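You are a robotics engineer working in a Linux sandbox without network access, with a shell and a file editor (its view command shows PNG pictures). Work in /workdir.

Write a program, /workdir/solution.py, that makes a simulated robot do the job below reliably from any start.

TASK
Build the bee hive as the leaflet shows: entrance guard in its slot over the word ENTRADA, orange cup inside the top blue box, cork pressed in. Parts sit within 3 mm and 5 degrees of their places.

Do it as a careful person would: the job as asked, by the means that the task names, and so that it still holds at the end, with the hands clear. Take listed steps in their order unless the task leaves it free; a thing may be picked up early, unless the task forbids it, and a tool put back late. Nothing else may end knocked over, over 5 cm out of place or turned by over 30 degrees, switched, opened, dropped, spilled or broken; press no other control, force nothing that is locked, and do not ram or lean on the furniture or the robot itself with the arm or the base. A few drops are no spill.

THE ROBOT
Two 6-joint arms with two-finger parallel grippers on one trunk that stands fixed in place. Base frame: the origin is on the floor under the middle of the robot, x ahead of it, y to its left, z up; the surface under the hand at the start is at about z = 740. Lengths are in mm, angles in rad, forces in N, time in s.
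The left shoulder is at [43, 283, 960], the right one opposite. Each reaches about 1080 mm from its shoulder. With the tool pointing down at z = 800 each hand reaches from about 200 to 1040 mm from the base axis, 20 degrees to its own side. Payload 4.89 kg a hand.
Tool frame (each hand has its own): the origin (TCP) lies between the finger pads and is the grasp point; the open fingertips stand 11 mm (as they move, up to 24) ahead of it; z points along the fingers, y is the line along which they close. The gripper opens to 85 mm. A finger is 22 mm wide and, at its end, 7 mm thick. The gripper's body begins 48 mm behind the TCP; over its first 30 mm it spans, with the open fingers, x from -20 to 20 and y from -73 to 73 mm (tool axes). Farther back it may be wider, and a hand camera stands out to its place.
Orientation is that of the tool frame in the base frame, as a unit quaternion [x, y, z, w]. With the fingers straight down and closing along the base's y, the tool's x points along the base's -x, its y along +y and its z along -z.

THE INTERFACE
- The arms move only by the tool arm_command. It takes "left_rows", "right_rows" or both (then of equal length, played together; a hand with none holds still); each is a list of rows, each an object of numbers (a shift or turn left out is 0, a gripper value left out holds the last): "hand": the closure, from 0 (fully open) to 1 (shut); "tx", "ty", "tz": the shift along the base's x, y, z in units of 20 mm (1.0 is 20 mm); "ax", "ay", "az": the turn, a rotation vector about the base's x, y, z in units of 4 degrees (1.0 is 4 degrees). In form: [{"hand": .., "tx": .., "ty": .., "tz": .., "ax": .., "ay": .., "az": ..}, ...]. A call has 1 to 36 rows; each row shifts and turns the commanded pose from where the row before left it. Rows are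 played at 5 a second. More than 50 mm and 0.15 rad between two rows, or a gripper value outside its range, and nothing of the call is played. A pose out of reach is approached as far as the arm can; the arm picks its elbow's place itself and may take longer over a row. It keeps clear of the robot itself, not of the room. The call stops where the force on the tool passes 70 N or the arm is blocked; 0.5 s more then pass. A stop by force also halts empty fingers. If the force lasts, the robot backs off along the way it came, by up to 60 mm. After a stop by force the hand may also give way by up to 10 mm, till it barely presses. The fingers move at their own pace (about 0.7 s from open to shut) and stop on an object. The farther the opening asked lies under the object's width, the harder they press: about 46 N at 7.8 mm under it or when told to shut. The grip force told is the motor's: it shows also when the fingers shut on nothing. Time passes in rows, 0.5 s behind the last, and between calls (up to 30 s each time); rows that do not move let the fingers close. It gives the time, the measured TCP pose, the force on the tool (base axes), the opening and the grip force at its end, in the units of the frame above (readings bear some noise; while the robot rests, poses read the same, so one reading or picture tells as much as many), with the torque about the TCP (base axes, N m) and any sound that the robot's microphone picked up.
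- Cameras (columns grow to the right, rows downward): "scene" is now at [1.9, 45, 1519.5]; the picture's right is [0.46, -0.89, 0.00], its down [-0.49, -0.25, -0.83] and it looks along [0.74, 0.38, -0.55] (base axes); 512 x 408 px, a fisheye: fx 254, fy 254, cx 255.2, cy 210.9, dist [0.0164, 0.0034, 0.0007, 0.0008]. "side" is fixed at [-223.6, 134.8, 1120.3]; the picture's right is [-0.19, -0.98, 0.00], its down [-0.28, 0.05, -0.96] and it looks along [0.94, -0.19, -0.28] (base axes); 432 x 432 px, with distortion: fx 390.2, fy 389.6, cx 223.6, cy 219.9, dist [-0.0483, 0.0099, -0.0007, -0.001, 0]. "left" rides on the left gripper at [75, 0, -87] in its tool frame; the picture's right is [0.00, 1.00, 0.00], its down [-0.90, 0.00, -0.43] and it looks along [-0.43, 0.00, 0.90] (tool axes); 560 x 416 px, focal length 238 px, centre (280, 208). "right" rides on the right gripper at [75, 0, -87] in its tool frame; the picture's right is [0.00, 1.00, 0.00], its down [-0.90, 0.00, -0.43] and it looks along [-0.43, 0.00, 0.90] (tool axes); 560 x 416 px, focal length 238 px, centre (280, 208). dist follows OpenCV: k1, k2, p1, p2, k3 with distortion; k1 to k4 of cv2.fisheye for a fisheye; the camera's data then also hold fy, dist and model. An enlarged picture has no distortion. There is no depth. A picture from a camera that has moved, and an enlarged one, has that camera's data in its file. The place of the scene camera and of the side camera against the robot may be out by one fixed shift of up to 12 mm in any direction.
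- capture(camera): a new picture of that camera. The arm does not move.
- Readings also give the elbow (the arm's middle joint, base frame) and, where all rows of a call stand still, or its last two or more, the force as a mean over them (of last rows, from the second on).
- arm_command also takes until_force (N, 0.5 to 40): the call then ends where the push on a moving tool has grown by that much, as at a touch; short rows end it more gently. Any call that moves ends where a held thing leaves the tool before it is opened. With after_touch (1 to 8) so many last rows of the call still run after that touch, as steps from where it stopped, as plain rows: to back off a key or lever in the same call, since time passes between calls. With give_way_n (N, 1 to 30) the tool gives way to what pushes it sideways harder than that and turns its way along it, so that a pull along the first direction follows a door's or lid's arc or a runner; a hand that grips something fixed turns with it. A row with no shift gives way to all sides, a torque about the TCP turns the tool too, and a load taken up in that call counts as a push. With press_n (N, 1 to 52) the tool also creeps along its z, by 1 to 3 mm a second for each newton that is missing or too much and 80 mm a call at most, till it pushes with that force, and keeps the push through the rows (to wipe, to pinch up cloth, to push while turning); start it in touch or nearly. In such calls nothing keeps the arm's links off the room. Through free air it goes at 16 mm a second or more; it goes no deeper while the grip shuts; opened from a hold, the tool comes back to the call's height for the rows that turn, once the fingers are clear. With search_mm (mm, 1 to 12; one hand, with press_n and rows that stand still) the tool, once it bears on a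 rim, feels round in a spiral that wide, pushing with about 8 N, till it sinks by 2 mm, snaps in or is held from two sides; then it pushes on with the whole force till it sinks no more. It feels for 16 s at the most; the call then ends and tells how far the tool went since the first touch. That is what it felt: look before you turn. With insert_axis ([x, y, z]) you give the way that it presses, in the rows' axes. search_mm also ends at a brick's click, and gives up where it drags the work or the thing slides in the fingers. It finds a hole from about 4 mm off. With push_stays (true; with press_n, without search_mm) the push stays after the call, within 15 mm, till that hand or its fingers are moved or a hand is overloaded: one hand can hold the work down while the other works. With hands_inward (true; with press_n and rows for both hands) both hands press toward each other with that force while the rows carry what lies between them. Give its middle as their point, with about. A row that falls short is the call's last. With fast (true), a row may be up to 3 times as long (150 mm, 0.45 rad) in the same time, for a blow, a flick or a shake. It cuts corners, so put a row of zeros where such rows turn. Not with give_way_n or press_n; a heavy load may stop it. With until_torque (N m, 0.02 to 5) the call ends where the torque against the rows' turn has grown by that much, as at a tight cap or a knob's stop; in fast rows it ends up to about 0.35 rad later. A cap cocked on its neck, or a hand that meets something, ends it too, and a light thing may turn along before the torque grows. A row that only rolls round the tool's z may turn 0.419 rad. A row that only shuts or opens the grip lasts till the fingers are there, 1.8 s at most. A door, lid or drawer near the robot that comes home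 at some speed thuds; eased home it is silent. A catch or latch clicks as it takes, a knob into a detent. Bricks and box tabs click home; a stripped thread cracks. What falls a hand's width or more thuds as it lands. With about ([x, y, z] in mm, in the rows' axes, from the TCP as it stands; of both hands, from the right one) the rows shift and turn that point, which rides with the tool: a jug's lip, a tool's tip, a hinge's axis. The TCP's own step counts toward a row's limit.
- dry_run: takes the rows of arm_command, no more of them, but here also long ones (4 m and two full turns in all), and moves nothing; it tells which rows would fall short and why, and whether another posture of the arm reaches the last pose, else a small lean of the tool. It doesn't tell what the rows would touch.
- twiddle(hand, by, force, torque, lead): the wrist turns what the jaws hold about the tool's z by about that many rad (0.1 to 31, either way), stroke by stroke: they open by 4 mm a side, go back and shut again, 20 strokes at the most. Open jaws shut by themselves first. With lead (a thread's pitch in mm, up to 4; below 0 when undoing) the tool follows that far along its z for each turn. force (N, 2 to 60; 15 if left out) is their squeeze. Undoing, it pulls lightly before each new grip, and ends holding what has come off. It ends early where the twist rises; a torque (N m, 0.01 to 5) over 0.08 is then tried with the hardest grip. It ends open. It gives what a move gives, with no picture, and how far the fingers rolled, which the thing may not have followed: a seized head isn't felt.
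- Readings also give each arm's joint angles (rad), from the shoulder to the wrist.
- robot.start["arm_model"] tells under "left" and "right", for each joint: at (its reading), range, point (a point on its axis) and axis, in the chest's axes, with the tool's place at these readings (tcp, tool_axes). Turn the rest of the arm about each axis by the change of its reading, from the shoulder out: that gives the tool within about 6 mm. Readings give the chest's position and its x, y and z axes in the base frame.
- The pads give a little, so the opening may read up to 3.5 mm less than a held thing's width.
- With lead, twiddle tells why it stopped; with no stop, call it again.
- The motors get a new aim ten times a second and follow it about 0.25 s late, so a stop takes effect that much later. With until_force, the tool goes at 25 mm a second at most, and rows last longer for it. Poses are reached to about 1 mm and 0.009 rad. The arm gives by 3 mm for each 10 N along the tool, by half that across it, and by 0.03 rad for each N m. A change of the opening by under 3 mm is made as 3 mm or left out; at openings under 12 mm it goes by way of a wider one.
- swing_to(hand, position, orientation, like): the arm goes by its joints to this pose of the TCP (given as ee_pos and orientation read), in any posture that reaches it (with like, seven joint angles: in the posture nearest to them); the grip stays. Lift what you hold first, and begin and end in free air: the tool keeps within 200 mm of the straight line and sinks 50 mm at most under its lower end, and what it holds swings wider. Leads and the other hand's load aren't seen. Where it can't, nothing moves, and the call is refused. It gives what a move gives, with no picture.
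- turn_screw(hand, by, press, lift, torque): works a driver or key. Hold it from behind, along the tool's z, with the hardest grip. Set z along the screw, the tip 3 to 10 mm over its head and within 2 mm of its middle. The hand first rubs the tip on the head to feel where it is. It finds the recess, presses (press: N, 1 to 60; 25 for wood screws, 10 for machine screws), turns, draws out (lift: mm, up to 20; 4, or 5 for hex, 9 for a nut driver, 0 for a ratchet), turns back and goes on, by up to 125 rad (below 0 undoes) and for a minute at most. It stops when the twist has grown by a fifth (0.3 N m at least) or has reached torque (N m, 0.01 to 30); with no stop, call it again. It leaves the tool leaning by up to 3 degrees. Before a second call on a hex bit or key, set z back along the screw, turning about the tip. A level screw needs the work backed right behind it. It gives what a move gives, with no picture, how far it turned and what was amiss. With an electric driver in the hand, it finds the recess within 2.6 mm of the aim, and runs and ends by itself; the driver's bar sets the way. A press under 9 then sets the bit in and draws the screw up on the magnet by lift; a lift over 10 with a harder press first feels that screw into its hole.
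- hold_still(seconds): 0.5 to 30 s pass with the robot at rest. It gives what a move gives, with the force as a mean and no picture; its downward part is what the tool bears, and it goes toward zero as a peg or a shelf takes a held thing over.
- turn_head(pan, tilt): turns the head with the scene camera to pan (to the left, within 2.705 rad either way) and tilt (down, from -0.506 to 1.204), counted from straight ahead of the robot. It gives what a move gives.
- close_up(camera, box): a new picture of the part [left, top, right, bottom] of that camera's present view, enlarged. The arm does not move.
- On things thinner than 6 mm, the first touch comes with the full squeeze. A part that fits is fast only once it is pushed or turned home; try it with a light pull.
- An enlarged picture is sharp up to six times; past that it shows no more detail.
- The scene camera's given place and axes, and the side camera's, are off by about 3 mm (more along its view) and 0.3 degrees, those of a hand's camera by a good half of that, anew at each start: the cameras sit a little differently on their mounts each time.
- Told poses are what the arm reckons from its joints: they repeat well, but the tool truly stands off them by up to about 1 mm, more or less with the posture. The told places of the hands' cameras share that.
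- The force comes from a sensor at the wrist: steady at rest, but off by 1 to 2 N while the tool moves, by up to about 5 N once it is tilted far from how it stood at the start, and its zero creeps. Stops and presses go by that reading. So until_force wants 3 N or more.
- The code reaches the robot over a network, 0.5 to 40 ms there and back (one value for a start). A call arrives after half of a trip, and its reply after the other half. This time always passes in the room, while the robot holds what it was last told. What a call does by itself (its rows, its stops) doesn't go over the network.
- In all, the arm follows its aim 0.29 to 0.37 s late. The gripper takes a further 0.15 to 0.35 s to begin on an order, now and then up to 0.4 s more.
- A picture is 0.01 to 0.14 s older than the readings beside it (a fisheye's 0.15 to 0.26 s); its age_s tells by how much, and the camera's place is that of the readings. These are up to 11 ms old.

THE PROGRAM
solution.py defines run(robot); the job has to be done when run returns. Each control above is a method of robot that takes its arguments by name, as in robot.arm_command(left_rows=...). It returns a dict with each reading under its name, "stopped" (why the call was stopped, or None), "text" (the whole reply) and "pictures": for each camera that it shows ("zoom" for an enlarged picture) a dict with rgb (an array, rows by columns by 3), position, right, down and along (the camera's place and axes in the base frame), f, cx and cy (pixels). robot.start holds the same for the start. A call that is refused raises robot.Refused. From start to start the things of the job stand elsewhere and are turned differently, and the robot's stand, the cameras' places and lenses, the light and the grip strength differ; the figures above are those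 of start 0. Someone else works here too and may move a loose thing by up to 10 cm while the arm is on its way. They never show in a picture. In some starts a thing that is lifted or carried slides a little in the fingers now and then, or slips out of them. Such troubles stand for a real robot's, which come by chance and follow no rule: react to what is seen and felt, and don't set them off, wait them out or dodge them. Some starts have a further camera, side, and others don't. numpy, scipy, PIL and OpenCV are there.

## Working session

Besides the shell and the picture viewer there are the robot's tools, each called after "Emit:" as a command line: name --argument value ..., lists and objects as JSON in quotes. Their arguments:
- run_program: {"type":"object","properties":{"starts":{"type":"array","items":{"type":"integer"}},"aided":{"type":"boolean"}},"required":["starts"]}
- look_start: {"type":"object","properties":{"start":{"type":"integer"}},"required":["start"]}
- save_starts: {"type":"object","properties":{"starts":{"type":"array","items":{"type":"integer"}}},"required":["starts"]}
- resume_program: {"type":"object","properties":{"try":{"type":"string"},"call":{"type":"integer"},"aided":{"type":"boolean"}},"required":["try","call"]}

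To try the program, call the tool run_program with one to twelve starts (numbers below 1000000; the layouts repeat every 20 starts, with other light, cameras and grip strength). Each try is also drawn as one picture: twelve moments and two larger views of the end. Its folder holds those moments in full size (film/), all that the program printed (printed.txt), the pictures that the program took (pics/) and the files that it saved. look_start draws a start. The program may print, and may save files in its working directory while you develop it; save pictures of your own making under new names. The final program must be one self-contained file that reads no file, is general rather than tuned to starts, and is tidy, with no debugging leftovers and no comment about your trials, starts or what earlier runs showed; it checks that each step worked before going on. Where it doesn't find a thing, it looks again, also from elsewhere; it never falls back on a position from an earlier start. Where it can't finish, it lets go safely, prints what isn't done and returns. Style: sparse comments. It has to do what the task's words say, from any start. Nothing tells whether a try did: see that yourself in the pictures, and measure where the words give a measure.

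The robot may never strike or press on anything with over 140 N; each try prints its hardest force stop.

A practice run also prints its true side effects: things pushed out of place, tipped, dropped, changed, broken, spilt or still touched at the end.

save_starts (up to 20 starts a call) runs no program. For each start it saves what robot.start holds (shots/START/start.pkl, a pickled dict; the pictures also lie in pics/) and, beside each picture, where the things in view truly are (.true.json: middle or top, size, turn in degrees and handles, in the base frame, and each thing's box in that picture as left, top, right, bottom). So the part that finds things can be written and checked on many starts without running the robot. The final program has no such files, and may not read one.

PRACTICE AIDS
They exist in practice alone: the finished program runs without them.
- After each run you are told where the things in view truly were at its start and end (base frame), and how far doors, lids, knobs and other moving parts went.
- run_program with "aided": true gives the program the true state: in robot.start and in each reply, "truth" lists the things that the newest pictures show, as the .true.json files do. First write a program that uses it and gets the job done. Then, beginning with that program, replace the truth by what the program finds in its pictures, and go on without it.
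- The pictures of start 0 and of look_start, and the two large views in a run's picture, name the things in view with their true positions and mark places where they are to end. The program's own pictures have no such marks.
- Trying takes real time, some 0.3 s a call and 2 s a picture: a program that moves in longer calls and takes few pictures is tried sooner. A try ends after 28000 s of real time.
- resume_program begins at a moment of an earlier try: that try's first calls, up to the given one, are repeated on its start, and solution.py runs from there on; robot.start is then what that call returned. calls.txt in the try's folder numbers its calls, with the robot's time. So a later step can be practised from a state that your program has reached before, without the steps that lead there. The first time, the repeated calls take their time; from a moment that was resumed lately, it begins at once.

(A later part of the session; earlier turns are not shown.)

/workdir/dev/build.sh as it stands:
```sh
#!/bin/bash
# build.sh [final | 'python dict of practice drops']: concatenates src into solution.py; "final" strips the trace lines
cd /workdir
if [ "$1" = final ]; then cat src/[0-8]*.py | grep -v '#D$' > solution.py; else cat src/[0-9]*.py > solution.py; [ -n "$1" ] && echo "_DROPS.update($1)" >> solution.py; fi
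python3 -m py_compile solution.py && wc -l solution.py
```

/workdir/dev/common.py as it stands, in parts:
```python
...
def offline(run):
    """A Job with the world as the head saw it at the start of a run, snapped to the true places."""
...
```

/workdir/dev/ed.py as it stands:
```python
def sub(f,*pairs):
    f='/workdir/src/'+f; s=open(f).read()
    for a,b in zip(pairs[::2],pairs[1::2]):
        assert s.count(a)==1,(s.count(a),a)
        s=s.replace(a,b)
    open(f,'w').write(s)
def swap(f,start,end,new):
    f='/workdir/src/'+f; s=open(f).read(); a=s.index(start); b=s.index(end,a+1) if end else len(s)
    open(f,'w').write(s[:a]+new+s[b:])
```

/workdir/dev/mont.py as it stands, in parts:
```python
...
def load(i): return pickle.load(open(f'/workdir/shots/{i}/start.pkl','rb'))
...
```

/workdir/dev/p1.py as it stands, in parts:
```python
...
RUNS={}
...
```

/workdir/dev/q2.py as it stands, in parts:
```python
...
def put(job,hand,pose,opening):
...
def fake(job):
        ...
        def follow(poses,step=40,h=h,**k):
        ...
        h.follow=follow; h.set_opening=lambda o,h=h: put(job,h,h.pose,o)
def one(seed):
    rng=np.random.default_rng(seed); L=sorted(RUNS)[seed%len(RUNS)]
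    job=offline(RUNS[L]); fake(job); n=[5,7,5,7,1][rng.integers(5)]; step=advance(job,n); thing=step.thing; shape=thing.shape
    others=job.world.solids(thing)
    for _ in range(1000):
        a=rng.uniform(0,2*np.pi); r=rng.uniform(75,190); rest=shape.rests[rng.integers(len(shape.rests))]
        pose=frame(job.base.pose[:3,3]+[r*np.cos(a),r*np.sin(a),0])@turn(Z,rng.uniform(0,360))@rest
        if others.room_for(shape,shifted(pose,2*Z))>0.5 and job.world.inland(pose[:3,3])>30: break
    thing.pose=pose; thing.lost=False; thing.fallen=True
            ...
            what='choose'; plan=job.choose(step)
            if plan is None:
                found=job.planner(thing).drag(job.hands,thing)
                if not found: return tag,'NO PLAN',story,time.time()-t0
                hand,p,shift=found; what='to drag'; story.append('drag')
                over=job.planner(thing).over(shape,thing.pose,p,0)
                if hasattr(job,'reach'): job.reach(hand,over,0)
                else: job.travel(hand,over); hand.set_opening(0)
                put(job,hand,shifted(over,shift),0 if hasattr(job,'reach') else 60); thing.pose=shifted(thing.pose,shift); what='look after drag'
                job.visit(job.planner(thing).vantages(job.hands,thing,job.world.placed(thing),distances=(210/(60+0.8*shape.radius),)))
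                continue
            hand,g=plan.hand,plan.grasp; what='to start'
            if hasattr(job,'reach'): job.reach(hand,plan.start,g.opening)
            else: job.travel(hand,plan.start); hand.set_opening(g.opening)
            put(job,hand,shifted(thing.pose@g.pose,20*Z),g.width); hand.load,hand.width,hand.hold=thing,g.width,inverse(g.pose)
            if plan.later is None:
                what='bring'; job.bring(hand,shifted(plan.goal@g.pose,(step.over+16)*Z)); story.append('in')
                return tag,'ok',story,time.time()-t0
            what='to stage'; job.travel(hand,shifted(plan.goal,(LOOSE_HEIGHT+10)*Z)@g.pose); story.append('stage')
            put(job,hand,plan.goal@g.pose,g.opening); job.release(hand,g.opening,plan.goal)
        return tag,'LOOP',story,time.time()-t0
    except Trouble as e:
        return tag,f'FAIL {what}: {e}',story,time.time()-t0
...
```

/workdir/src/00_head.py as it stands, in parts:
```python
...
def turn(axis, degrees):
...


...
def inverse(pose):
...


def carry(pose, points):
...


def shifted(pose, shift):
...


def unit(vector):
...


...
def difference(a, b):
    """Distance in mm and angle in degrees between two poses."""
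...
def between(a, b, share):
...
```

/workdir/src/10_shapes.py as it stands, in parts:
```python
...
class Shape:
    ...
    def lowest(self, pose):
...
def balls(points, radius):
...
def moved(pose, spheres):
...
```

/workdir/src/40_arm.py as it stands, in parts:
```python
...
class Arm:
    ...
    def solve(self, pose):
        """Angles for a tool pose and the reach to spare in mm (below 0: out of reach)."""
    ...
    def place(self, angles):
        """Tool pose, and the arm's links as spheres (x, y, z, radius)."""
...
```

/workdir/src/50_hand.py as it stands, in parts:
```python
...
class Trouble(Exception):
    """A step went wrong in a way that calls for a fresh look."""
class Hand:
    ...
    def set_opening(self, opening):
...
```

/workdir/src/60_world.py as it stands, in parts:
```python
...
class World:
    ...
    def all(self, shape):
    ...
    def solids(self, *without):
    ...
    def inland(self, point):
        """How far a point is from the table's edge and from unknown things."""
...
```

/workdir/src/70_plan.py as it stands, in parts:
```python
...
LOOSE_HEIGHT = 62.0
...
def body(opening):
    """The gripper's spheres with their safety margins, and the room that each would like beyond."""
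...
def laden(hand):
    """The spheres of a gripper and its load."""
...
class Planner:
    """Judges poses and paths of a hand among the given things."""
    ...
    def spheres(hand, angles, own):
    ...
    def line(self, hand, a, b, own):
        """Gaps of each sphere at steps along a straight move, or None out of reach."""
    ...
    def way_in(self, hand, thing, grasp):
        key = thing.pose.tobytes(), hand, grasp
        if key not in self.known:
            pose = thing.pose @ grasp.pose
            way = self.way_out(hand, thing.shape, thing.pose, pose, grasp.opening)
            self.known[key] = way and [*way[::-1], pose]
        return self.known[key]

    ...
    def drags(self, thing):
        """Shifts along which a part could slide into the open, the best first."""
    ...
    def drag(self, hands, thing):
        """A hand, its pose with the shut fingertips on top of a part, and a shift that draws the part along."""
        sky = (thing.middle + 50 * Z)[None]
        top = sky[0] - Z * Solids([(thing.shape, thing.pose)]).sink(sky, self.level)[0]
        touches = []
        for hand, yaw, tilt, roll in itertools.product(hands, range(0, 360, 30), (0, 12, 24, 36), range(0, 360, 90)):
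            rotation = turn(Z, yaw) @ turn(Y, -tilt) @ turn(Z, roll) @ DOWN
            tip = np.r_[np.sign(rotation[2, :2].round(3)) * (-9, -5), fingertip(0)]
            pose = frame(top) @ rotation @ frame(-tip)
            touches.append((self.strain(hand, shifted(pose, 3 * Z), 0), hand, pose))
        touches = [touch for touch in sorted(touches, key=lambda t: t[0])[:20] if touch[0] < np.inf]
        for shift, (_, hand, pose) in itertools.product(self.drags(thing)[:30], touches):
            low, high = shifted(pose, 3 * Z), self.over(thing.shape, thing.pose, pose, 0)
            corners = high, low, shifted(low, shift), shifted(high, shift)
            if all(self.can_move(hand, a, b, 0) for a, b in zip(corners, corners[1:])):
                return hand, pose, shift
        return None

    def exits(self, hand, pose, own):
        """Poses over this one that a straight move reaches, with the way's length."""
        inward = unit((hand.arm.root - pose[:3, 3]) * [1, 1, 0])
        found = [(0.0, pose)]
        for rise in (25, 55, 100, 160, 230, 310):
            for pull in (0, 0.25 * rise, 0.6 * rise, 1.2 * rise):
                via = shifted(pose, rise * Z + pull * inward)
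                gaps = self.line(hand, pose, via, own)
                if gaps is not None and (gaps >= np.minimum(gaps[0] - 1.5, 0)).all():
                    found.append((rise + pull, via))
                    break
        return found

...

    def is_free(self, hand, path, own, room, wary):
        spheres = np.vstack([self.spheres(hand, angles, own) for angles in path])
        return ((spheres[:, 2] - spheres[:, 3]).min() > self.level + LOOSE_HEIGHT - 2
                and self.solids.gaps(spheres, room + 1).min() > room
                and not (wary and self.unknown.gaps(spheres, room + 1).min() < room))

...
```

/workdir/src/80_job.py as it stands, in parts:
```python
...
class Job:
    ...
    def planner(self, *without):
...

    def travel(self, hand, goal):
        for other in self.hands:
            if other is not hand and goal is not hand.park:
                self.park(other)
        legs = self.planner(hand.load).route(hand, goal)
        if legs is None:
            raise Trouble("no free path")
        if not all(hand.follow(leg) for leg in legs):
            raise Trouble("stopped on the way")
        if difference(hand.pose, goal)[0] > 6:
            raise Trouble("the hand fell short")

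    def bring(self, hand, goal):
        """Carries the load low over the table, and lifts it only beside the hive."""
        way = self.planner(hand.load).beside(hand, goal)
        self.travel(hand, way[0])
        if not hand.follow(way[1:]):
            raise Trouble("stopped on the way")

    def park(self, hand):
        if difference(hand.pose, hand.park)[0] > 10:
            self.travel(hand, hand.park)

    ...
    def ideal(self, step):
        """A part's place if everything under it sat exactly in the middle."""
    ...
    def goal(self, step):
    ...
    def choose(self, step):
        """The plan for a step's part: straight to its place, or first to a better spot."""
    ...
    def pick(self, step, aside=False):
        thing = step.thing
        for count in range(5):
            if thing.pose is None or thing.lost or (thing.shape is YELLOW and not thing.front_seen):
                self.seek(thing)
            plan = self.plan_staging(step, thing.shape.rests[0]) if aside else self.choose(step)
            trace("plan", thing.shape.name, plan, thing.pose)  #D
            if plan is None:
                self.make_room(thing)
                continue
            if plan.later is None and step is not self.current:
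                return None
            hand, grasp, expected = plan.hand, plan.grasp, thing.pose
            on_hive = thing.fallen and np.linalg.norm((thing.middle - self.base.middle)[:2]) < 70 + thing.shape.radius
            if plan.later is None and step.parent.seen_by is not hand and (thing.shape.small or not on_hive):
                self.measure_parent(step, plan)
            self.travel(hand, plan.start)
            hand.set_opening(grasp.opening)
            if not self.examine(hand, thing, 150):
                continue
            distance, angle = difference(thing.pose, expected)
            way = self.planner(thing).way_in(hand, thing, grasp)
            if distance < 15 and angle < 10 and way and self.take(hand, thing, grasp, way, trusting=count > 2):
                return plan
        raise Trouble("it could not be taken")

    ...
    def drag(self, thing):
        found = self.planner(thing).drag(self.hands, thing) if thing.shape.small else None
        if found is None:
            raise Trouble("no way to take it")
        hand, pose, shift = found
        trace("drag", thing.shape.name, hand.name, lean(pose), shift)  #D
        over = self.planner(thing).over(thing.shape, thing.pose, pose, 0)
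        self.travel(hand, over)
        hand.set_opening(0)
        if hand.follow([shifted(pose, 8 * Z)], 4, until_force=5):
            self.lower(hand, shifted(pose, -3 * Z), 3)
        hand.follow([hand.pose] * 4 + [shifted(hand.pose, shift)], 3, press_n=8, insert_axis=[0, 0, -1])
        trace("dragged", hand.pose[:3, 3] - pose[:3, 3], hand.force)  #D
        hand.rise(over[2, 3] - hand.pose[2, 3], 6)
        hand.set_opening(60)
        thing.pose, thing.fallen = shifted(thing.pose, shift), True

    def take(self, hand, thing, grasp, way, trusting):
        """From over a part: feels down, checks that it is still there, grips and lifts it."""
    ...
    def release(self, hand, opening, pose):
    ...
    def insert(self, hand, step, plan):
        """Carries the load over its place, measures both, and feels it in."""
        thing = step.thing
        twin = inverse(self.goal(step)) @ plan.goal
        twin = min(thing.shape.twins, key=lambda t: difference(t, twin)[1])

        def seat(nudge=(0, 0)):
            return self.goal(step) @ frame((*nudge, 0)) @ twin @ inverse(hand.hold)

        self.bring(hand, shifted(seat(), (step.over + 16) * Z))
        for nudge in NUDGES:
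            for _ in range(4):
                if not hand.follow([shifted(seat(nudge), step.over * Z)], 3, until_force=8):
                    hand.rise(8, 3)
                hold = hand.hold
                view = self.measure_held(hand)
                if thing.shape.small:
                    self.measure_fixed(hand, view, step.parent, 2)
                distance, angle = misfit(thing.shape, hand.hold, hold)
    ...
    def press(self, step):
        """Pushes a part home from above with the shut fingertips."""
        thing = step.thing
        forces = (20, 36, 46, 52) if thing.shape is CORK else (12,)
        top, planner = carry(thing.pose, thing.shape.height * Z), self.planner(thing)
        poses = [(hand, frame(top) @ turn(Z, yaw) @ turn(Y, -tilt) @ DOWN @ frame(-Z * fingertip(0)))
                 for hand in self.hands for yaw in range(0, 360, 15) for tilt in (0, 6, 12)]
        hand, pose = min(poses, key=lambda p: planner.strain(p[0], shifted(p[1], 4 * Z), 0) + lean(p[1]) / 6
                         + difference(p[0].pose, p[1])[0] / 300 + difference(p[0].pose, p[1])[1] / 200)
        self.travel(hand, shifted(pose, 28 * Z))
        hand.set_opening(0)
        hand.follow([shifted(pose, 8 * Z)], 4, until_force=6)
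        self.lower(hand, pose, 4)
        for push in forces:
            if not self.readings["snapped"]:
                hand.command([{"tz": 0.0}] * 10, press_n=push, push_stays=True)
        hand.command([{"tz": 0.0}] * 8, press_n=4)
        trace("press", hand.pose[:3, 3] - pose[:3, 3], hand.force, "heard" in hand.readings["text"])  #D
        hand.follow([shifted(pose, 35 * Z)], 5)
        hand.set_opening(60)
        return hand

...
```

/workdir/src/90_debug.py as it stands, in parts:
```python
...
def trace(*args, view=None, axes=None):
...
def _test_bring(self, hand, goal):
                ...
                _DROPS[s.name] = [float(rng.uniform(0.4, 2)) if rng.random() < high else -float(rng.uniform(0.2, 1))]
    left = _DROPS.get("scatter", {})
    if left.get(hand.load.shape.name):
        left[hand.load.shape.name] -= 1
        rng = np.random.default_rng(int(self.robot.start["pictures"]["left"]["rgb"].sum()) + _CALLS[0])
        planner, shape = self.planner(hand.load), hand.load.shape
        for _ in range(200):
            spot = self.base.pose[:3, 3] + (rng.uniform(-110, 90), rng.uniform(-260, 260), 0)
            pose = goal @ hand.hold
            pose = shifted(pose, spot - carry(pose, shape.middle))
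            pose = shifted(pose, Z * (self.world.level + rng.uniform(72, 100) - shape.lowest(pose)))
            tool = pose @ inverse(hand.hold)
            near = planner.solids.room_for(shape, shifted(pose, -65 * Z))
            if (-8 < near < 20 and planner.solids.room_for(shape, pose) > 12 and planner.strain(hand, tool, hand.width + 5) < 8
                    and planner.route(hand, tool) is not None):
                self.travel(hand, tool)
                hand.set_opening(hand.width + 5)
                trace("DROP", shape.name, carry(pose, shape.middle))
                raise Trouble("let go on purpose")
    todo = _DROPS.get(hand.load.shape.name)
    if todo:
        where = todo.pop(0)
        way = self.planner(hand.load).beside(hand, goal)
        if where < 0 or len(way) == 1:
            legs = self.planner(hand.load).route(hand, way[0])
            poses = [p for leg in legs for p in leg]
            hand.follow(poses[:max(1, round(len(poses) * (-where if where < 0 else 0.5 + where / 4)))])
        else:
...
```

```bash
cd /workdir && cat > /tmp/e1.py <<'EOF'
exec(open('/workdir/dev/ed.py').read())
swap('70_plan.py','    def exits(self','    def is_free(self','''    def leads(self, hand, a, b, own):
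        """Whether a straight move is free, or at least comes no nearer to what it starts beside."""
        gaps = self.line(hand, a, b, own)
        return gaps is not None and (gaps >= np.minimum(gaps[0] - 1.5, 0)).all()

    def exits(self, hand, pose, own):
        """Poses over this one that a straight move reaches, with the way's length."""
        inward = unit((hand.arm.root - pose[:3, 3]) * [1, 1, 0])
        found = [(0.0, pose)]
        for rise in (25, 55, 100, 160, 230, 310):
            for pull in (0, 0.25 * rise, 0.6 * rise, 1.2 * rise):
                via = shifted(pose, rise * Z + pull * inward)
                if self.leads(hand, pose, via, own):
                    found.append((rise + pull, via))
                    break
        return found

    def sidesteps(self, hand, pose, own):
        """Ways out of a narrow place: a little up, and then aside to where there is most room."""
        found = []
        for (rise, up), yaw, distance in itertools.product(self.exits(hand, pose, own)[:3], range(0, 360, 15), (100, 190)):
            via = shifted(up, distance * turn(Z, yaw)[:3, 0])
            angles, spare = hand.arm.solve(via)
            if spare > 2 and self.is_free(hand, [angles], own, 4, False) and self.leads(hand, up, via, own):
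                room = self.solids.gaps(self.spheres(hand, angles, own), 40).min() + min(spare, 80) / 2
                found.append((rise / 5 + distance / 20 - room, [pose, up, via] if rise else [pose, via]))
        return [way for _, way in sorted(found, key=lambda f: f[0])[:2]]

    def sweep(self, hand, start, goal, own):
        """Legs that lead up from start, over by the joints and down to goal."""
        pairs = sorted(itertools.product(self.exits(hand, start, own), self.exits(hand, goal, own)),
                       key=lambda pair: pair[0][0] + pair[1][0])
        for wary, room in ((True, 14), (True, 4), (False, 4)):
            for (out, a), (back, b) in pairs:
                first, last = hand.arm.solve(a)[0], hand.arm.solve(b)[0]
                count = max(1, math.ceil(np.abs((last - first) * [1000, 900, 700, 350, 350, 150]).max() / 20))
                path = np.linspace(first, last, count + 1)
                if all(self.is_free(hand, path[k::4], own, room, wary) for k in range(min(4, len(path)))):
                    over = [hand.arm.place(angles)[0] for angles in path[2:-1:2]] + [b]
                    return [[a]] * bool(out) + [over] + [[goal]] * bool(back)
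        return None

    def route(self, hand, goal, start=None, own=None):
        """Legs of a free path, each a list of poses; high enough to pass over any loose part."""
        start, own = (hand.pose, laden(hand)) if start is None else (start, own)
        legs = self.sweep(hand, start, goal, own)
        if legs is not None:
            return legs
        for out, back in itertools.product(*([[pose]] + self.sidesteps(hand, pose, own) for pose in (start, goal))):
            legs = len(out + back) > 2 and self.sweep(hand, out[-1], back[-1], own)
            if legs:
                return [[pose] for pose in out[1:]] + legs + [[pose] for pose in back[-2::-1]]
        return None

    def can_reach(self, hand, pose, opening):
        return self.route(hand, pose, hand.park, body(opening)[0]) is not None

    def beside(self, hand, goal):
        """Poses that lead from low beside a high goal up and across to it, where a fall would do least harm."""
        own, shape, ways = laden(hand), hand.load.shape, [(np.inf, [goal])]
        sink = moved(goal, own)[:, 2].min() - self.level - LOOSE_HEIGHT - 10
        for yaw, distance in itertools.product(range(0, 360, 30), range(90, 220, 30)) if sink > 30 else ():
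            high = shifted(goal, distance * turn(Z, yaw)[:3, 0])
            low = shifted(high, -sink * Z)
            up = self.line(hand, high, low, own)
            if up is not None and up.min() > 12 and self.unknown.gaps(moved(low, own)).min() > 5:
                across = self.line(hand, goal, high, own)
                if across is not None and across.min() > 4:
                    under = np.r_[carry(low @ hand.hold, shape.middle)[:2], self.level + 20]
                    hazard = 4 * max(0, (270 if shape.round else 150) - self.inland(under))
                    hazard += 6 * max(0, (high - goal)[0, 3]) - 2 * self.solids.gaps(balls(under, shape.radius), 20)[0]
                    ways.append((2 * distance + hazard + difference(hand.pose, low)[0], [low, high, goal]))
        return min(ways, key=lambda way: way[0])[1]

''')
sub('70_plan.py',
'''            self.known[key] = way and [*way[::-1], pose]''',
'''            self.known[key] = way and self.can_reach(hand, way[-1], grasp.opening) and [*way[::-1], pose]''',
'''range(0, 360, 30), (0, 12, 24, 36), range(0, 360, 90)):''','''range(0, 360, 30), range(0, 61, 12), range(0, 360, 90)):''',
'''        touches = [touch for touch in sorted(touches, key=lambda t: t[0])[:20] if touch[0] < np.inf]
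        for shift, (_, hand, pose) in itertools.product(self.drags(thing)[:30], touches):
''','''        touches = [(hand, pose) for strain, hand, pose in sorted(touches, key=lambda t: t[0])[:30]
                   if strain < np.inf and self.can_reach(hand, self.over(thing.shape, thing.pose, pose, 0), 0)]
        for shift, (hand, pose) in itertools.product(self.drags(thing)[:30], touches):
''')
sub('80_job.py',
'''    def bring(self, hand, goal):''','''    def reach(self, hand, goal, opening):
        """Goes to a pose and an opening, with the fingers no wider than that on the way."""
        if opening < hand.opening:
            hand.set_opening(opening)
        self.travel(hand, goal)
        if opening > hand.opening + 1:
            hand.set_opening(opening)

    def bring(self, hand, goal):''',
'''            self.travel(hand, plan.start)
            hand.set_opening(grasp.opening)
''','''            self.reach(hand, plan.start, grasp.opening)
''',
'''        self.travel(hand, over)
        hand.set_opening(0)
''','''        self.reach(hand, over, 0)
''',
'''        hand.set_opening(60)
        thing.pose, thing.fallen = shifted(thing.pose, shift), True
''','''        thing.pose, thing.fallen = shifted(thing.pose, shift), True
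        self.reach(hand, hand.park, 60)
''',
'''        self.travel(hand, shifted(pose, 28 * Z))
        hand.set_opening(0)
''','''        self.reach(hand, shifted(pose, 28 * Z), 0)
''',
'''        self.bring(hand, shifted(seat(), (step.over + 16) * Z))
''','''        rim = step.parent.shape.height - step.place[2, 3]
        self.bring(hand, shifted(seat(), max(step.over + 16, rim + 12) * Z))
''')
EOF
python3 /tmp/e1.py && python3 - <<'EOF'
s=open('/workdir/dev/q2.py').read()
s=s.replace("job.bring(hand,shifted(plan.goal@g.pose,(step.over+16)*Z)); story.append('in')","G=shifted(plan.goal@g.pose,max(step.over+16,step.parent.shape.height-step.place[2,3]+12)*Z); W=job.planner(thing).beside(hand,G); job.bring(hand,G); story.append('in'+str((W[0]-G)[:2,3].round().tolist()))")
s=s.replace("put(job,hand,shifted(over,shift),0 if hasattr(job,'reach') else 60); thing.pose=shifted(thing.pose,shift); what='look after drag'","put(job,hand,shifted(over,shift),0); thing.pose=shifted(thing.pose,shift); what='look after drag'; job.reach(hand,hand.park,60)")
open('/workdir/dev/q2.py','w').write(s)
EOF
export OMP_NUM_THREADS=1 OPENBLAS_NUM_THREADS=1; time python3 dev/q2.py 1,8,12,25,46,63,84,92,98,100,105,118,120,126,139,141,144
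```

```text
1 L1 cup [91.0, -16.0, 18.0] t90 ok ['drag', 'stage', 'stage', 'in[0.0, -150.0]'] 35s
8 L8 cork [111.0, -9.0, 0.0] t0 ok ['stage', 'in[0.0, -210.0]'] 5s
12 L12 cork [91.0, -32.0, 0.0] t0 ok ['stage', 'in[0.0, -150.0]'] 5s
25 L5 cup [100.0, 0.0, 0.0] t0 ok ['drag', 'stage', 'in[0.0, -150.0]'] 6s
46 L6 cup [94.0, 50.0, 26.0] t180 ok ['stage', 'stage', 'in[0.0, 150.0]'] 48s
63 L3 cup [98.0, -18.0, 18.0] t90 ok ['drag', 'drag', 'drag', 'stage', 'in[0.0, 150.0]'] 11s
84 L4 cork [131.0, -95.0, 28.0] t180 ok ['stage', 'stage', 'in[0.0, -150.0]'] 28s
92 L12 cup [91.0, 46.0, 18.0] t90 ok ['stage', 'stage', 'in[0.0, -150.0]'] 46s
98 L18 cork [95.0, 73.0, 12.0] t90 ok ['stage', 'in[0.0, -150.0]'] 10s
100 L0 cork [149.0, -12.0, 12.0] t90 ok ['stage', 'in[-75.0, 130.0]'] 5s
105 L5 cork [87.0, -19.0, 12.0] t90 NO PLAN [] 2s
118 L18 cork [99.0, -41.0, 28.0] t180 ok ['stage', 'stage', 'in[0.0, 150.0]'] 36s
120 L0 cork [97.0, 36.0, 28.0] t180 ok ['drag', 'stage', 'stage', 'in[-75.0, 130.0]'] 32s
126 L6 cork [77.0, -30.0, 0.0] t0 ok ['drag', 'in[0.0, -120.0]'] 16s
139 L19 cup [81.0, -26.0, 0.0] t0 NO PLAN [] 5s
141 L1 cork [75.0, -1.0, 28.0] t180 NO PLAN [] 1s
144 L4 cork [102.0, 40.0, 28.0] t180 LOOP ['drag', 'drag', 'drag', 'drag', 'stage', 'stage'] 52s
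Counter({'ok': 13, 'NO PLAN': 3, 'LOOP': 1}) time mean 20.19684783150168 max 51.748467445373535
real	3m18.471s
user	5m38.911s
sys	0m1.066s
```

```bash
cd /workdir && cat > dev/q4.py <<'EOF'
# nominal dry run of the whole plan for every layout
exec(open('/workdir/dev/q2.py').read().split("def one(")[0])
def move(job,step,story):
    thing=step.thing
    for _ in range(4):
        plan=job.choose(step)
        if plan is None: story.append(thing.shape.name[:4]+':NONE'); return
        if plan.later is None and step is not job.current: return
        hand,g=plan.hand,plan.grasp
        job.reach(hand,plan.start,g.opening)
        put(job,hand,shifted(thing.pose@g.pose,20*Z),g.width); hand.load,hand.width,hand.hold=thing,g.width,inverse(g.pose)
        if plan.later is None:
            G=shifted(plan.goal@g.pose,max(step.over+16,step.parent.shape.height-step.place[2,3]+12)*Z); W=job.planner(thing).beside(hand,G); job.bring(hand,G)
            story.append(thing.shape.name[:4]+':'+hand.name[0]+(str((W[0]-G)[:2,3].round().astype(int).tolist()).replace(' ','') if len(W)>1 else '-'))
            put(job,hand,shifted(plan.goal,plan.drop*Z)@g.pose,g.opening); job.release(hand,g.opening,plan.goal); thing.placed=True; thing.pose=job.ideal(step); return
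        job.travel(hand,shifted(plan.goal,(LOOSE_HEIGHT+10)*Z)@g.pose); story.append(thing.shape.name[:4]+':stage')
        put(job,hand,plan.goal@g.pose,g.opening); job.release(hand,g.opening,plan.goal)
        if step is not job.current: return
def one(L):
    job=offline(RUNS[L]); fake(job); story=[]; t0=time.time()
    try:
        job.current=job.steps[0]
        for n in (1,5,7): move(job,job.steps[n],story)
        for step in job.steps: job.current=step; move(job,step,story)
    except Trouble as e: story.append('FAIL '+str(e))
    return f"{L} {time.time()-t0:.0f}s "+' '.join(story)
with Pool(2) as p: print(*p.map(one,sorted(RUNS),1),sep='\n')
EOF
export OMP_NUM_THREADS=1 OPENBLAS_NUM_THREADS=1; time python3 dev/q4.py
```

```text
0 11s yell:l- guar:l- gree:r- blue:l[-130,75] blue:r[0,-210] cup:l[-75,130] lid:r[-130,75] cork:r[-75,130]
1 10s cup:stage yell:l- guar:l- gree:r- blue:r[0,-150] blue:l[0,150] cup:r[0,-150] lid:r[0,-150] cork:l[0,120]
2 34s guar:stage yell:l- guar:l- gree:r- blue:l[-90,156] blue:r[-90,-156] cup:l[-75,130] lid:r[0,-180] cork:l[-75,130]
3 8s yell:l- guar:l- gree:r- blue:r[0,-150] blue:l[0,150] cup:l[0,150] lid:r[0,-180] cork:l[0,150]
4 20s guar:stage yell:l- guar:r- gree:r- blue:r[-90,-156] blue:r[0,150] cup:r[0,-150] lid:r[0,-150] cork:r[0,-150]
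5 10s cork:stage yell:l- guar:l- gree:r- blue:r[0,-150] blue:l[0,150] cup:l[0,150] lid:r[0,-150] cork:l[0,150]
6 11s yell:l- guar:l- gree:r- blue:l[0,150] blue:r[0,-180] cup:l[0,150] lid:r[0,-180] cork:l[0,150]
7 9s yell:l- guar:l- gree:r- blue:r[0,-150] blue:l[0,150] cup:l[0,150] lid:r[0,-180] cork:l[0,150]
8 10s yell:l- guar:l- gree:r- blue:r[0,-150] blue:l[0,150] cup:l[0,150] lid:r[0,-180] cork:l[0,150]
9 10s yell:l- guar:l- gree:r- blue:r[0,-150] blue:l[0,150] cup:l[0,150] lid:r[0,-180] cork:l[0,150]
10 20s guar:stage yell:l- guar:r- gree:r- blue:r[-90,-156] blue:l[0,150] cup:l[0,150] lid:r[0,-180] cork:l[0,150]
11 18s guar:stage yell:l- guar:l- gree:r- blue:r[0,-150] blue:l[0,150] cup:l[0,150] lid:r[0,-180] cork:r[0,-150]
12 11s yell:l- guar:l- gree:r- blue:r[0,-180] blue:l[0,150] cup:l[0,150] lid:r[0,-150] cork:l[0,120]
13 10s yell:l- guar:l- gree:r- blue:l[0,150] blue:r[0,-150] cup:r[0,180] lid:r[0,-180] cork:l[0,150]
14 18s guar:stage yell:l- guar:r- gree:r- blue:r[0,-150] blue:l[0,150] cup:l[0,150] lid:r[0,-180] cork:l[0,120]
15 10s yell:l- guar:l- gree:r- blue:r[0,-180] blue:l[0,150] cup:l[0,-180] lid:r[0,-180] cork:l[0,150]
16 16s guar:stage yell:l- guar:l- gree:r- blue:l[0,150] blue:r[0,-150] cup:l[0,150] lid:r[0,-150] cork:r[0,150]
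17 9s yell:l- guar:l- gree:r- blue:l[0,150] blue:r[0,-150] cup:l[0,150] lid:r[0,-180] cork:l[0,120]
18 12s cork:stage yell:l- guar:l- gree:r- blue:r[0,180] blue:r[0,-150] cup:r[0,-150] lid:r[0,-210] cork:r[0,150]
19 33s cork:stage yell:r- guar:l- gree:r- blue:r[-90,156] blue:r[0,-150] cup:r[0,180] lid:r[0,-210] cork:stage cork:r[0,150]
real	2m38.572s
user	4m48.110s
sys	0m1.474s
```

```bash
cd /workdir && python3 - <<'EOF'
s=open('/workdir/dev/q4.py').read()
s=s.replace("W=job.planner(thing).beside(hand,G); job.bring(hand,G)","W=job.planner(thing).beside(hand,G); legs=job.planner(thing).route(hand,W[0]); peak=max(thing.shape.lowest(p@hand.hold) for leg in legs for p in leg)-740; job.bring(hand,G)")
s=s.replace("if len(W)>1 else '-'))","if len(W)>1 else '-')+f'^{peak:.0f}')")
open('/workdir/dev/q4.py','w').write(s)
EOF
export OMP_NUM_THREADS=1 OPENBLAS_NUM_THREADS=1; time python3 dev/q4.py
```

```text
0 13s yell:l-^78 guar:l-^101 gree:r-^120 blue:l[-130,75]^172 blue:r[0,-210]^75 cup:l[-75,130]^80 lid:r[-130,75]^232 cork:r[-75,130]^251
1 11s cup:stage yell:l-^78 guar:l-^123 gree:r-^120 blue:r[0,-150]^75 blue:l[0,150]^232 cup:r[0,-150]^76 lid:r[0,-150]^75 cork:l[0,120]^76
2 34s guar:stage yell:l-^213 guar:l-^123 gree:r-^120 blue:l[-90,156]^75 blue:r[-90,-156]^75 cup:l[-75,130]^172 lid:r[0,-180]^75 cork:l[-75,130]^172
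3 9s yell:l-^78 guar:l-^123 gree:r-^120 blue:r[0,-150]^75 blue:l[0,150]^232 cup:l[0,150]^78 lid:r[0,-180]^75 cork:l[0,150]^251
4 20s guar:stage yell:l-^78 guar:r-^123 gree:r-^120 blue:r[-90,-156]^75 blue:r[0,150]^180 cup:r[0,-150]^232 lid:r[0,-150]^75 cork:r[0,-150]^251
5 11s cork:stage yell:l-^78 guar:l-^123 gree:r-^120 blue:r[0,-150]^76 blue:l[0,150]^180 cup:l[0,150]^76 lid:r[0,-150]^76 cork:l[0,150]^76
6 11s yell:l-^78 guar:l-^123 gree:r-^120 blue:l[0,150]^75 blue:r[0,-180]^75 cup:l[0,150]^77 lid:r[0,-180]^75 cork:l[0,150]^76
7 10s yell:l-^79 guar:l-^123 gree:r-^120 blue:r[0,-150]^172 blue:l[0,150]^180 cup:l[0,150]^75 lid:r[0,-180]^75 cork:l[0,150]^76
8 10s yell:l-^78 guar:l-^119 gree:r-^120 blue:r[0,-150]^75 blue:l[0,150]^186 cup:l[0,150]^75 lid:r[0,-180]^75 cork:l[0,150]^77
9 11s yell:l-^78 guar:l-^123 gree:r-^124 blue:r[0,-150]^76 blue:l[0,150]^232 cup:l[0,150]^76 lid:r[0,-180]^75 cork:l[0,150]^76
10 21s guar:stage yell:l-^78 guar:r-^123 gree:r-^120 blue:r[-90,-156]^75 blue:l[0,150]^76 cup:l[0,150]^75 lid:r[0,-180]^75 cork:l[0,150]^80
11 20s guar:stage yell:l-^78 guar:l-^123 gree:r-^120 blue:r[0,-150]^180 blue:l[0,150]^75 cup:l[0,150]^77 lid:r[0,-180]^75 cork:r[0,-150]^302
12 11s yell:l-^78 guar:l-^123 gree:r-^120 blue:r[0,-180]^180 blue:l[0,150]^75 cup:l[0,150]^80 lid:r[0,-150]^75 cork:l[0,120]^181
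13 10s yell:l-^78 guar:l-^123 gree:r-^120 blue:l[0,150]^75 blue:r[0,-150]^180 cup:r[0,180]^250 lid:r[0,-180]^75 cork:l[0,150]^76
14 18s guar:stage yell:l-^78 guar:r-^123 gree:r-^120 blue:r[0,-150]^76 blue:l[0,150]^76 cup:l[0,150]^76 lid:r[0,-180]^75 cork:l[0,120]^76
15 11s yell:l-^78 guar:l-^123 gree:r-^124 blue:r[0,-180]^75 blue:l[0,150]^75 cup:l[0,-180]^180 lid:r[0,-180]^75 cork:l[0,150]^76
16 17s guar:stage yell:l-^78 guar:l-^123 gree:r-^120 blue:l[0,150]^75 blue:r[0,-150]^75 cup:l[0,150]^75 lid:r[0,-150]^120 cork:r[0,150]^251
17 10s yell:l-^78 guar:l-^123 gree:r-^124 blue:l[0,150]^127 blue:r[0,-150]^75 cup:l[0,150]^76 lid:r[0,-180]^75 cork:l[0,120]^76
18 13s cork:stage yell:l-^78 guar:l-^123 gree:r-^120 blue:r[0,180]^75 blue:r[0,-150]^75 cup:r[0,-150]^250 lid:r[0,-210]^75 cork:r[0,150]^76
19 33s cork:stage yell:r-^79 guar:l-^123 gree:r-^124 blue:r[-90,156]^75 blue:r[0,-150]^180 cup:r[0,180]^75 lid:r[0,-210]^75 cork:stage cork:r[0,150]^76
real	2m46.577s
user	4m59.350s
sys	0m2.051s
```

```bash
cd /workdir && cat > /tmp/e2.py <<'EOF'
exec(open('/workdir/dev/ed.py').read())
swap('70_plan.py','    def beside(self','    def is_free(self','''    def lifts(self, hand, goal):
        """Ways that lead from low beside a high goal up and across to it."""
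        own, ways = laden(hand), []
        sink = moved(goal, own)[:, 2].min() - self.level - LOOSE_HEIGHT - 10
        for yaw in range(0, 360, 30) if sink > 30 else ():
            free = []
            for distance in range(90, 250, 30):
                high = shifted(goal, distance * turn(Z, yaw)[:3, 0])
                low = shifted(high, -sink * Z)
                up = self.line(hand, high, low, own)
                if up is not None and up.min() > 14 and self.unknown.gaps(moved(low, own)).min() > 5:
                    across = self.line(hand, goal, high, own)
                    free += [[low, high, goal]] * (across is not None and bool(across.min() > 4))
            ways += free[:3:2]
        return ways

    def hazard(self, hand, poses):
        """The harm that a fall could do along a path: more from high up, near the brink and behind the hive."""
        shape = hand.load.shape
        middles = [carry(pose @ hand.hold, shape.middle) for pose in poses]
        points = np.vstack([np.linspace(a, b, 1 + round(np.linalg.norm(b - a) / 5))[1:] for a, b in zip(middles, middles[1:])])
        brink = np.maximum(0, (270 if shape.round else 150) - np.array([self.inland(point) for point in points])) / 60
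        behind = np.maximum(0, points[:, 0] - middles[-1][0]) / 40
        return ((points[:, 2] - self.level) / 100) ** 2 @ (1 + brink + behind)

    def delivery(self, hand, goal):
        """Legs of the path on which a load comes to a goal most safely."""
        routes = [(self.route(hand, way[0]), way[1:]) for way in [[goal], *self.lifts(hand, goal)]]
        return min((legs + [rest] for legs, rest in routes if legs), default=None,
                   key=lambda legs: self.hazard(hand, [hand.pose, *itertools.chain(*legs)]))

''')
swap('80_job.py','    def travel(self','    def reach(self','''    def travel(self, hand, goal, finder=Planner.route):
        for other in self.hands:
            if other is not hand and goal is not hand.park:
                self.park(other)
        legs = finder(self.planner(hand.load), hand, goal)
        if legs is None:
            raise Trouble("no free path")
        if not all(hand.follow(leg) for leg in legs):
            raise Trouble("stopped on the way")
        if difference(hand.pose, goal)[0] > 6:
            raise Trouble("the hand fell short")

''')
swap('80_job.py','    def bring(self','    def park(self','''    def bring(self, hand, goal):
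        self.travel(hand, goal, Planner.delivery)

''')
EOF
python3 /tmp/e2.py && python3 - <<'EOF'
s=open('/workdir/dev/q4.py').read()
a=s.index("W=job.planner(thing).beside"); b=s.index("            put(job,hand,shifted(plan.goal,plan.drop")
s=s[:a]+'''t1=time.time(); legs=job.planner(thing).delivery(hand,G); t1=time.time()-t1
            peak=max(thing.shape.lowest(p@hand.hold) for leg in legs[:-1] for p in leg)-740; job.bring(hand,G)
            story.append(thing.shape.name[:4]+':'+hand.name[0]+(str((legs[-1][0]-G)[:2,3].round().astype(int).tolist()).replace(' ','') if legs[-1] else '-')+f'^{peak:.0f}/{t1:.0f}s')
'''+s[b:]
open('/workdir/dev/q4.py','w').write(s)
s=open('/workdir/dev/q2.py').read()
s=s.replace("W=job.planner(thing).beside(hand,G); job.bring(hand,G); story.append('in'+str((W[0]-G)[:2,3].round().tolist()))","job.bring(hand,G); story.append('in')")
open('/workdir/dev/q2.py','w').write(s)
EOF
export OMP_NUM_THREADS=1 OPENBLAS_NUM_THREADS=1; time python3 dev/q4.py
```

```text
0 31s yell:l-^78/0s guar:l-^101/0s gree:r-^120/0s blue:l[-182,105]^75/3s blue:r[0,-210]^75/2s cup:l[-75,130]^80/2s lid:r[0,-210]^76/3s cork:r-^292/3s
1 29s cup:stage yell:l-^78/0s guar:l-^123/0s gree:r-^120/0s blue:r[0,-150]^75/2s blue:l[0,210]^75/2s cup:r[0,-150]^76/2s lid:r[0,-150]^75/3s cork:l[0,120]^76/3s
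2 49s guar:stage yell:l-^213/0s guar:l-^123/0s gree:r-^120/0s blue:l[-90,156]^75/2s blue:r[0,-150]^76/2s cup:l[-150,0]^75/2s lid:r[0,-150]^75/2s cork:l[-150,0]^76/2s
3 22s yell:l-^78/0s guar:l-^123/0s gree:r-^120/0s blue:r[0,-150]^75/2s blue:l-^181/2s cup:l[0,150]^78/2s lid:r[0,-150]^75/2s cork:l-^262/2s
4 35s guar:stage yell:l-^78/0s guar:r-^123/0s gree:r-^120/0s blue:r[0,-150]^76/2s blue:r-^180/3s cup:r-^258/2s lid:r[0,-150]^75/2s cork:r-^262/2s
5 28s cork:stage yell:l-^78/0s guar:l-^123/0s gree:r-^120/0s blue:r[0,-150]^76/2s blue:l-^182/2s cup:l[0,150]^76/2s lid:r[0,-150]^76/3s cork:l[0,150]^76/2s
6 27s yell:l-^78/0s guar:l-^123/0s gree:r-^120/0s blue:l[0,150]^75/2s blue:r[0,-150]^75/3s cup:l[0,150]^77/2s lid:r[0,-150]^75/2s cork:l[0,150]^76/2s
7 22s yell:l-^79/0s guar:l-^123/0s gree:r-^120/0s blue:r-^180/2s blue:l-^182/2s cup:l[0,150]^75/2s lid:r[0,-150]^75/2s cork:l[0,150]^76/2s
8 22s yell:l-^78/0s guar:l-^119/0s gree:r-^120/0s blue:r[0,-150]^75/2s blue:l-^196/2s cup:l[0,150]^75/2s lid:r[0,-150]^75/2s cork:l[0,150]^77/2s
9 26s yell:l-^78/0s guar:l-^123/0s gree:r-^124/0s blue:r[0,-150]^76/2s blue:l[0,210]^75/2s cup:l[0,150]^76/2s lid:r[0,-150]^75/3s cork:l[0,150]^76/2s
10 36s guar:stage yell:l-^78/0s guar:r-^123/0s gree:r-^120/0s blue:r[-90,-156]^75/3s blue:l[0,150]^76/2s cup:l[0,150]^75/2s lid:r[0,-150]^75/3s cork:l[0,150]^80/2s
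11 32s guar:stage yell:l-^78/0s guar:l-^123/0s gree:r-^120/0s blue:r[-90,-156]^75/2s blue:l[0,150]^75/2s cup:l[0,150]^77/2s lid:r[0,-150]^75/2s cork:r[-150,0]^76/2s
12 26s yell:l-^78/0s guar:l-^123/0s gree:r-^120/0s blue:r-^180/2s blue:l[0,150]^75/2s cup:l[0,150]^80/2s lid:r[0,-150]^75/2s cork:l-^251/3s
13 27s yell:l-^78/0s guar:l-^123/0s gree:r-^120/0s blue:l[0,150]^75/2s blue:r-^181/3s cup:r-^228/3s lid:r[0,-150]^75/2s cork:l[0,150]^76/2s
14 28s guar:stage yell:l-^78/0s guar:r-^123/0s gree:r-^120/0s blue:r[0,-150]^76/2s blue:l[0,150]^76/2s cup:l[0,150]^76/1s lid:r[0,-150]^75/2s cork:l[0,120]^76/2s
15 25s yell:l-^78/0s guar:l-^123/0s gree:r-^124/0s blue:r[0,-150]^75/2s blue:l[0,150]^75/2s cup:l[-130,75]^75/2s lid:r[0,-150]^75/2s cork:l[0,150]^76/3s
16 32s guar:stage yell:l-^78/0s guar:l-^123/0s gree:r-^120/0s blue:l[0,150]^75/2s blue:r[0,-150]^75/3s cup:l[0,150]^75/2s lid:r[0,-210]^79/3s cork:r[-130,75]^76/3s
17 24s yell:l-^78/0s guar:l-^123/0s gree:r-^124/0s blue:l[-90,156]^75/2s blue:r[0,-150]^75/2s cup:l[0,150]^76/2s lid:r[0,-150]^75/2s cork:l[0,120]^76/2s
18 33s cork:stage yell:l-^78/0s guar:l-^123/0s gree:r-^120/0s blue:r[0,180]^75/3s blue:r[0,-150]^75/3s cup:r[-130,-75]^75/2s lid:r[0,-210]^75/3s cork:r[0,150]^76/3s
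19 46s cork:stage yell:r-^79/0s guar:l-^123/0s gree:r-^124/0s blue:r[-90,156]^75/2s blue:r-^186/2s cup:r[0,180]^75/2s lid:r[0,-210]^75/2s cork:stage cork:r[0,150]^76/2s
real	5m10.510s
user	9m51.024s
sys	0m4.537s
```

```bash
cd /workdir && cat > /tmp/e3.py <<'EOF'
exec(open('/workdir/dev/ed.py').read())
swap('90_debug.py','        way = self.planner(hand.load).beside','        hand.set_opening(hand.width + 5)\n        trace("DROP", hand.load','''        poses = [hand.pose] + [p for leg in self.planner(hand.load).delivery(hand, goal) for p in leg]
        poses = [between(a, b, k / n) for a, b in zip(poses, poses[1:]) for n in [1 + int(difference(a, b)[0] / 15)] for k in range(1, n + 1)]
        hand.follow(poses[:max(1, round(len(poses) * (-where / 2 if where < 0 else 0.5 + where / 4)))])
''')
sub('90_debug.py','''            pose = goal @ hand.hold
''','''            if "behind" in _DROPS:
                spot = self.base.pose[:3, 3] + (rng.uniform(88, 115), rng.uniform(-60, 60), 0)
            pose = goal @ hand.hold
''','''            if (-8 < near < 20 and''','''            if "behind" in _DROPS:
                tool = shifted(tool, Z * rng.uniform(0, 130))
                near = 0
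            if (-8 < near < 20 and''')
EOF
python3 /tmp/e3.py && dev/build.sh '{"scatter": {"cup": 1, "cork": 1}, "behind": 1}'
```

```text
2372 solution.py
```

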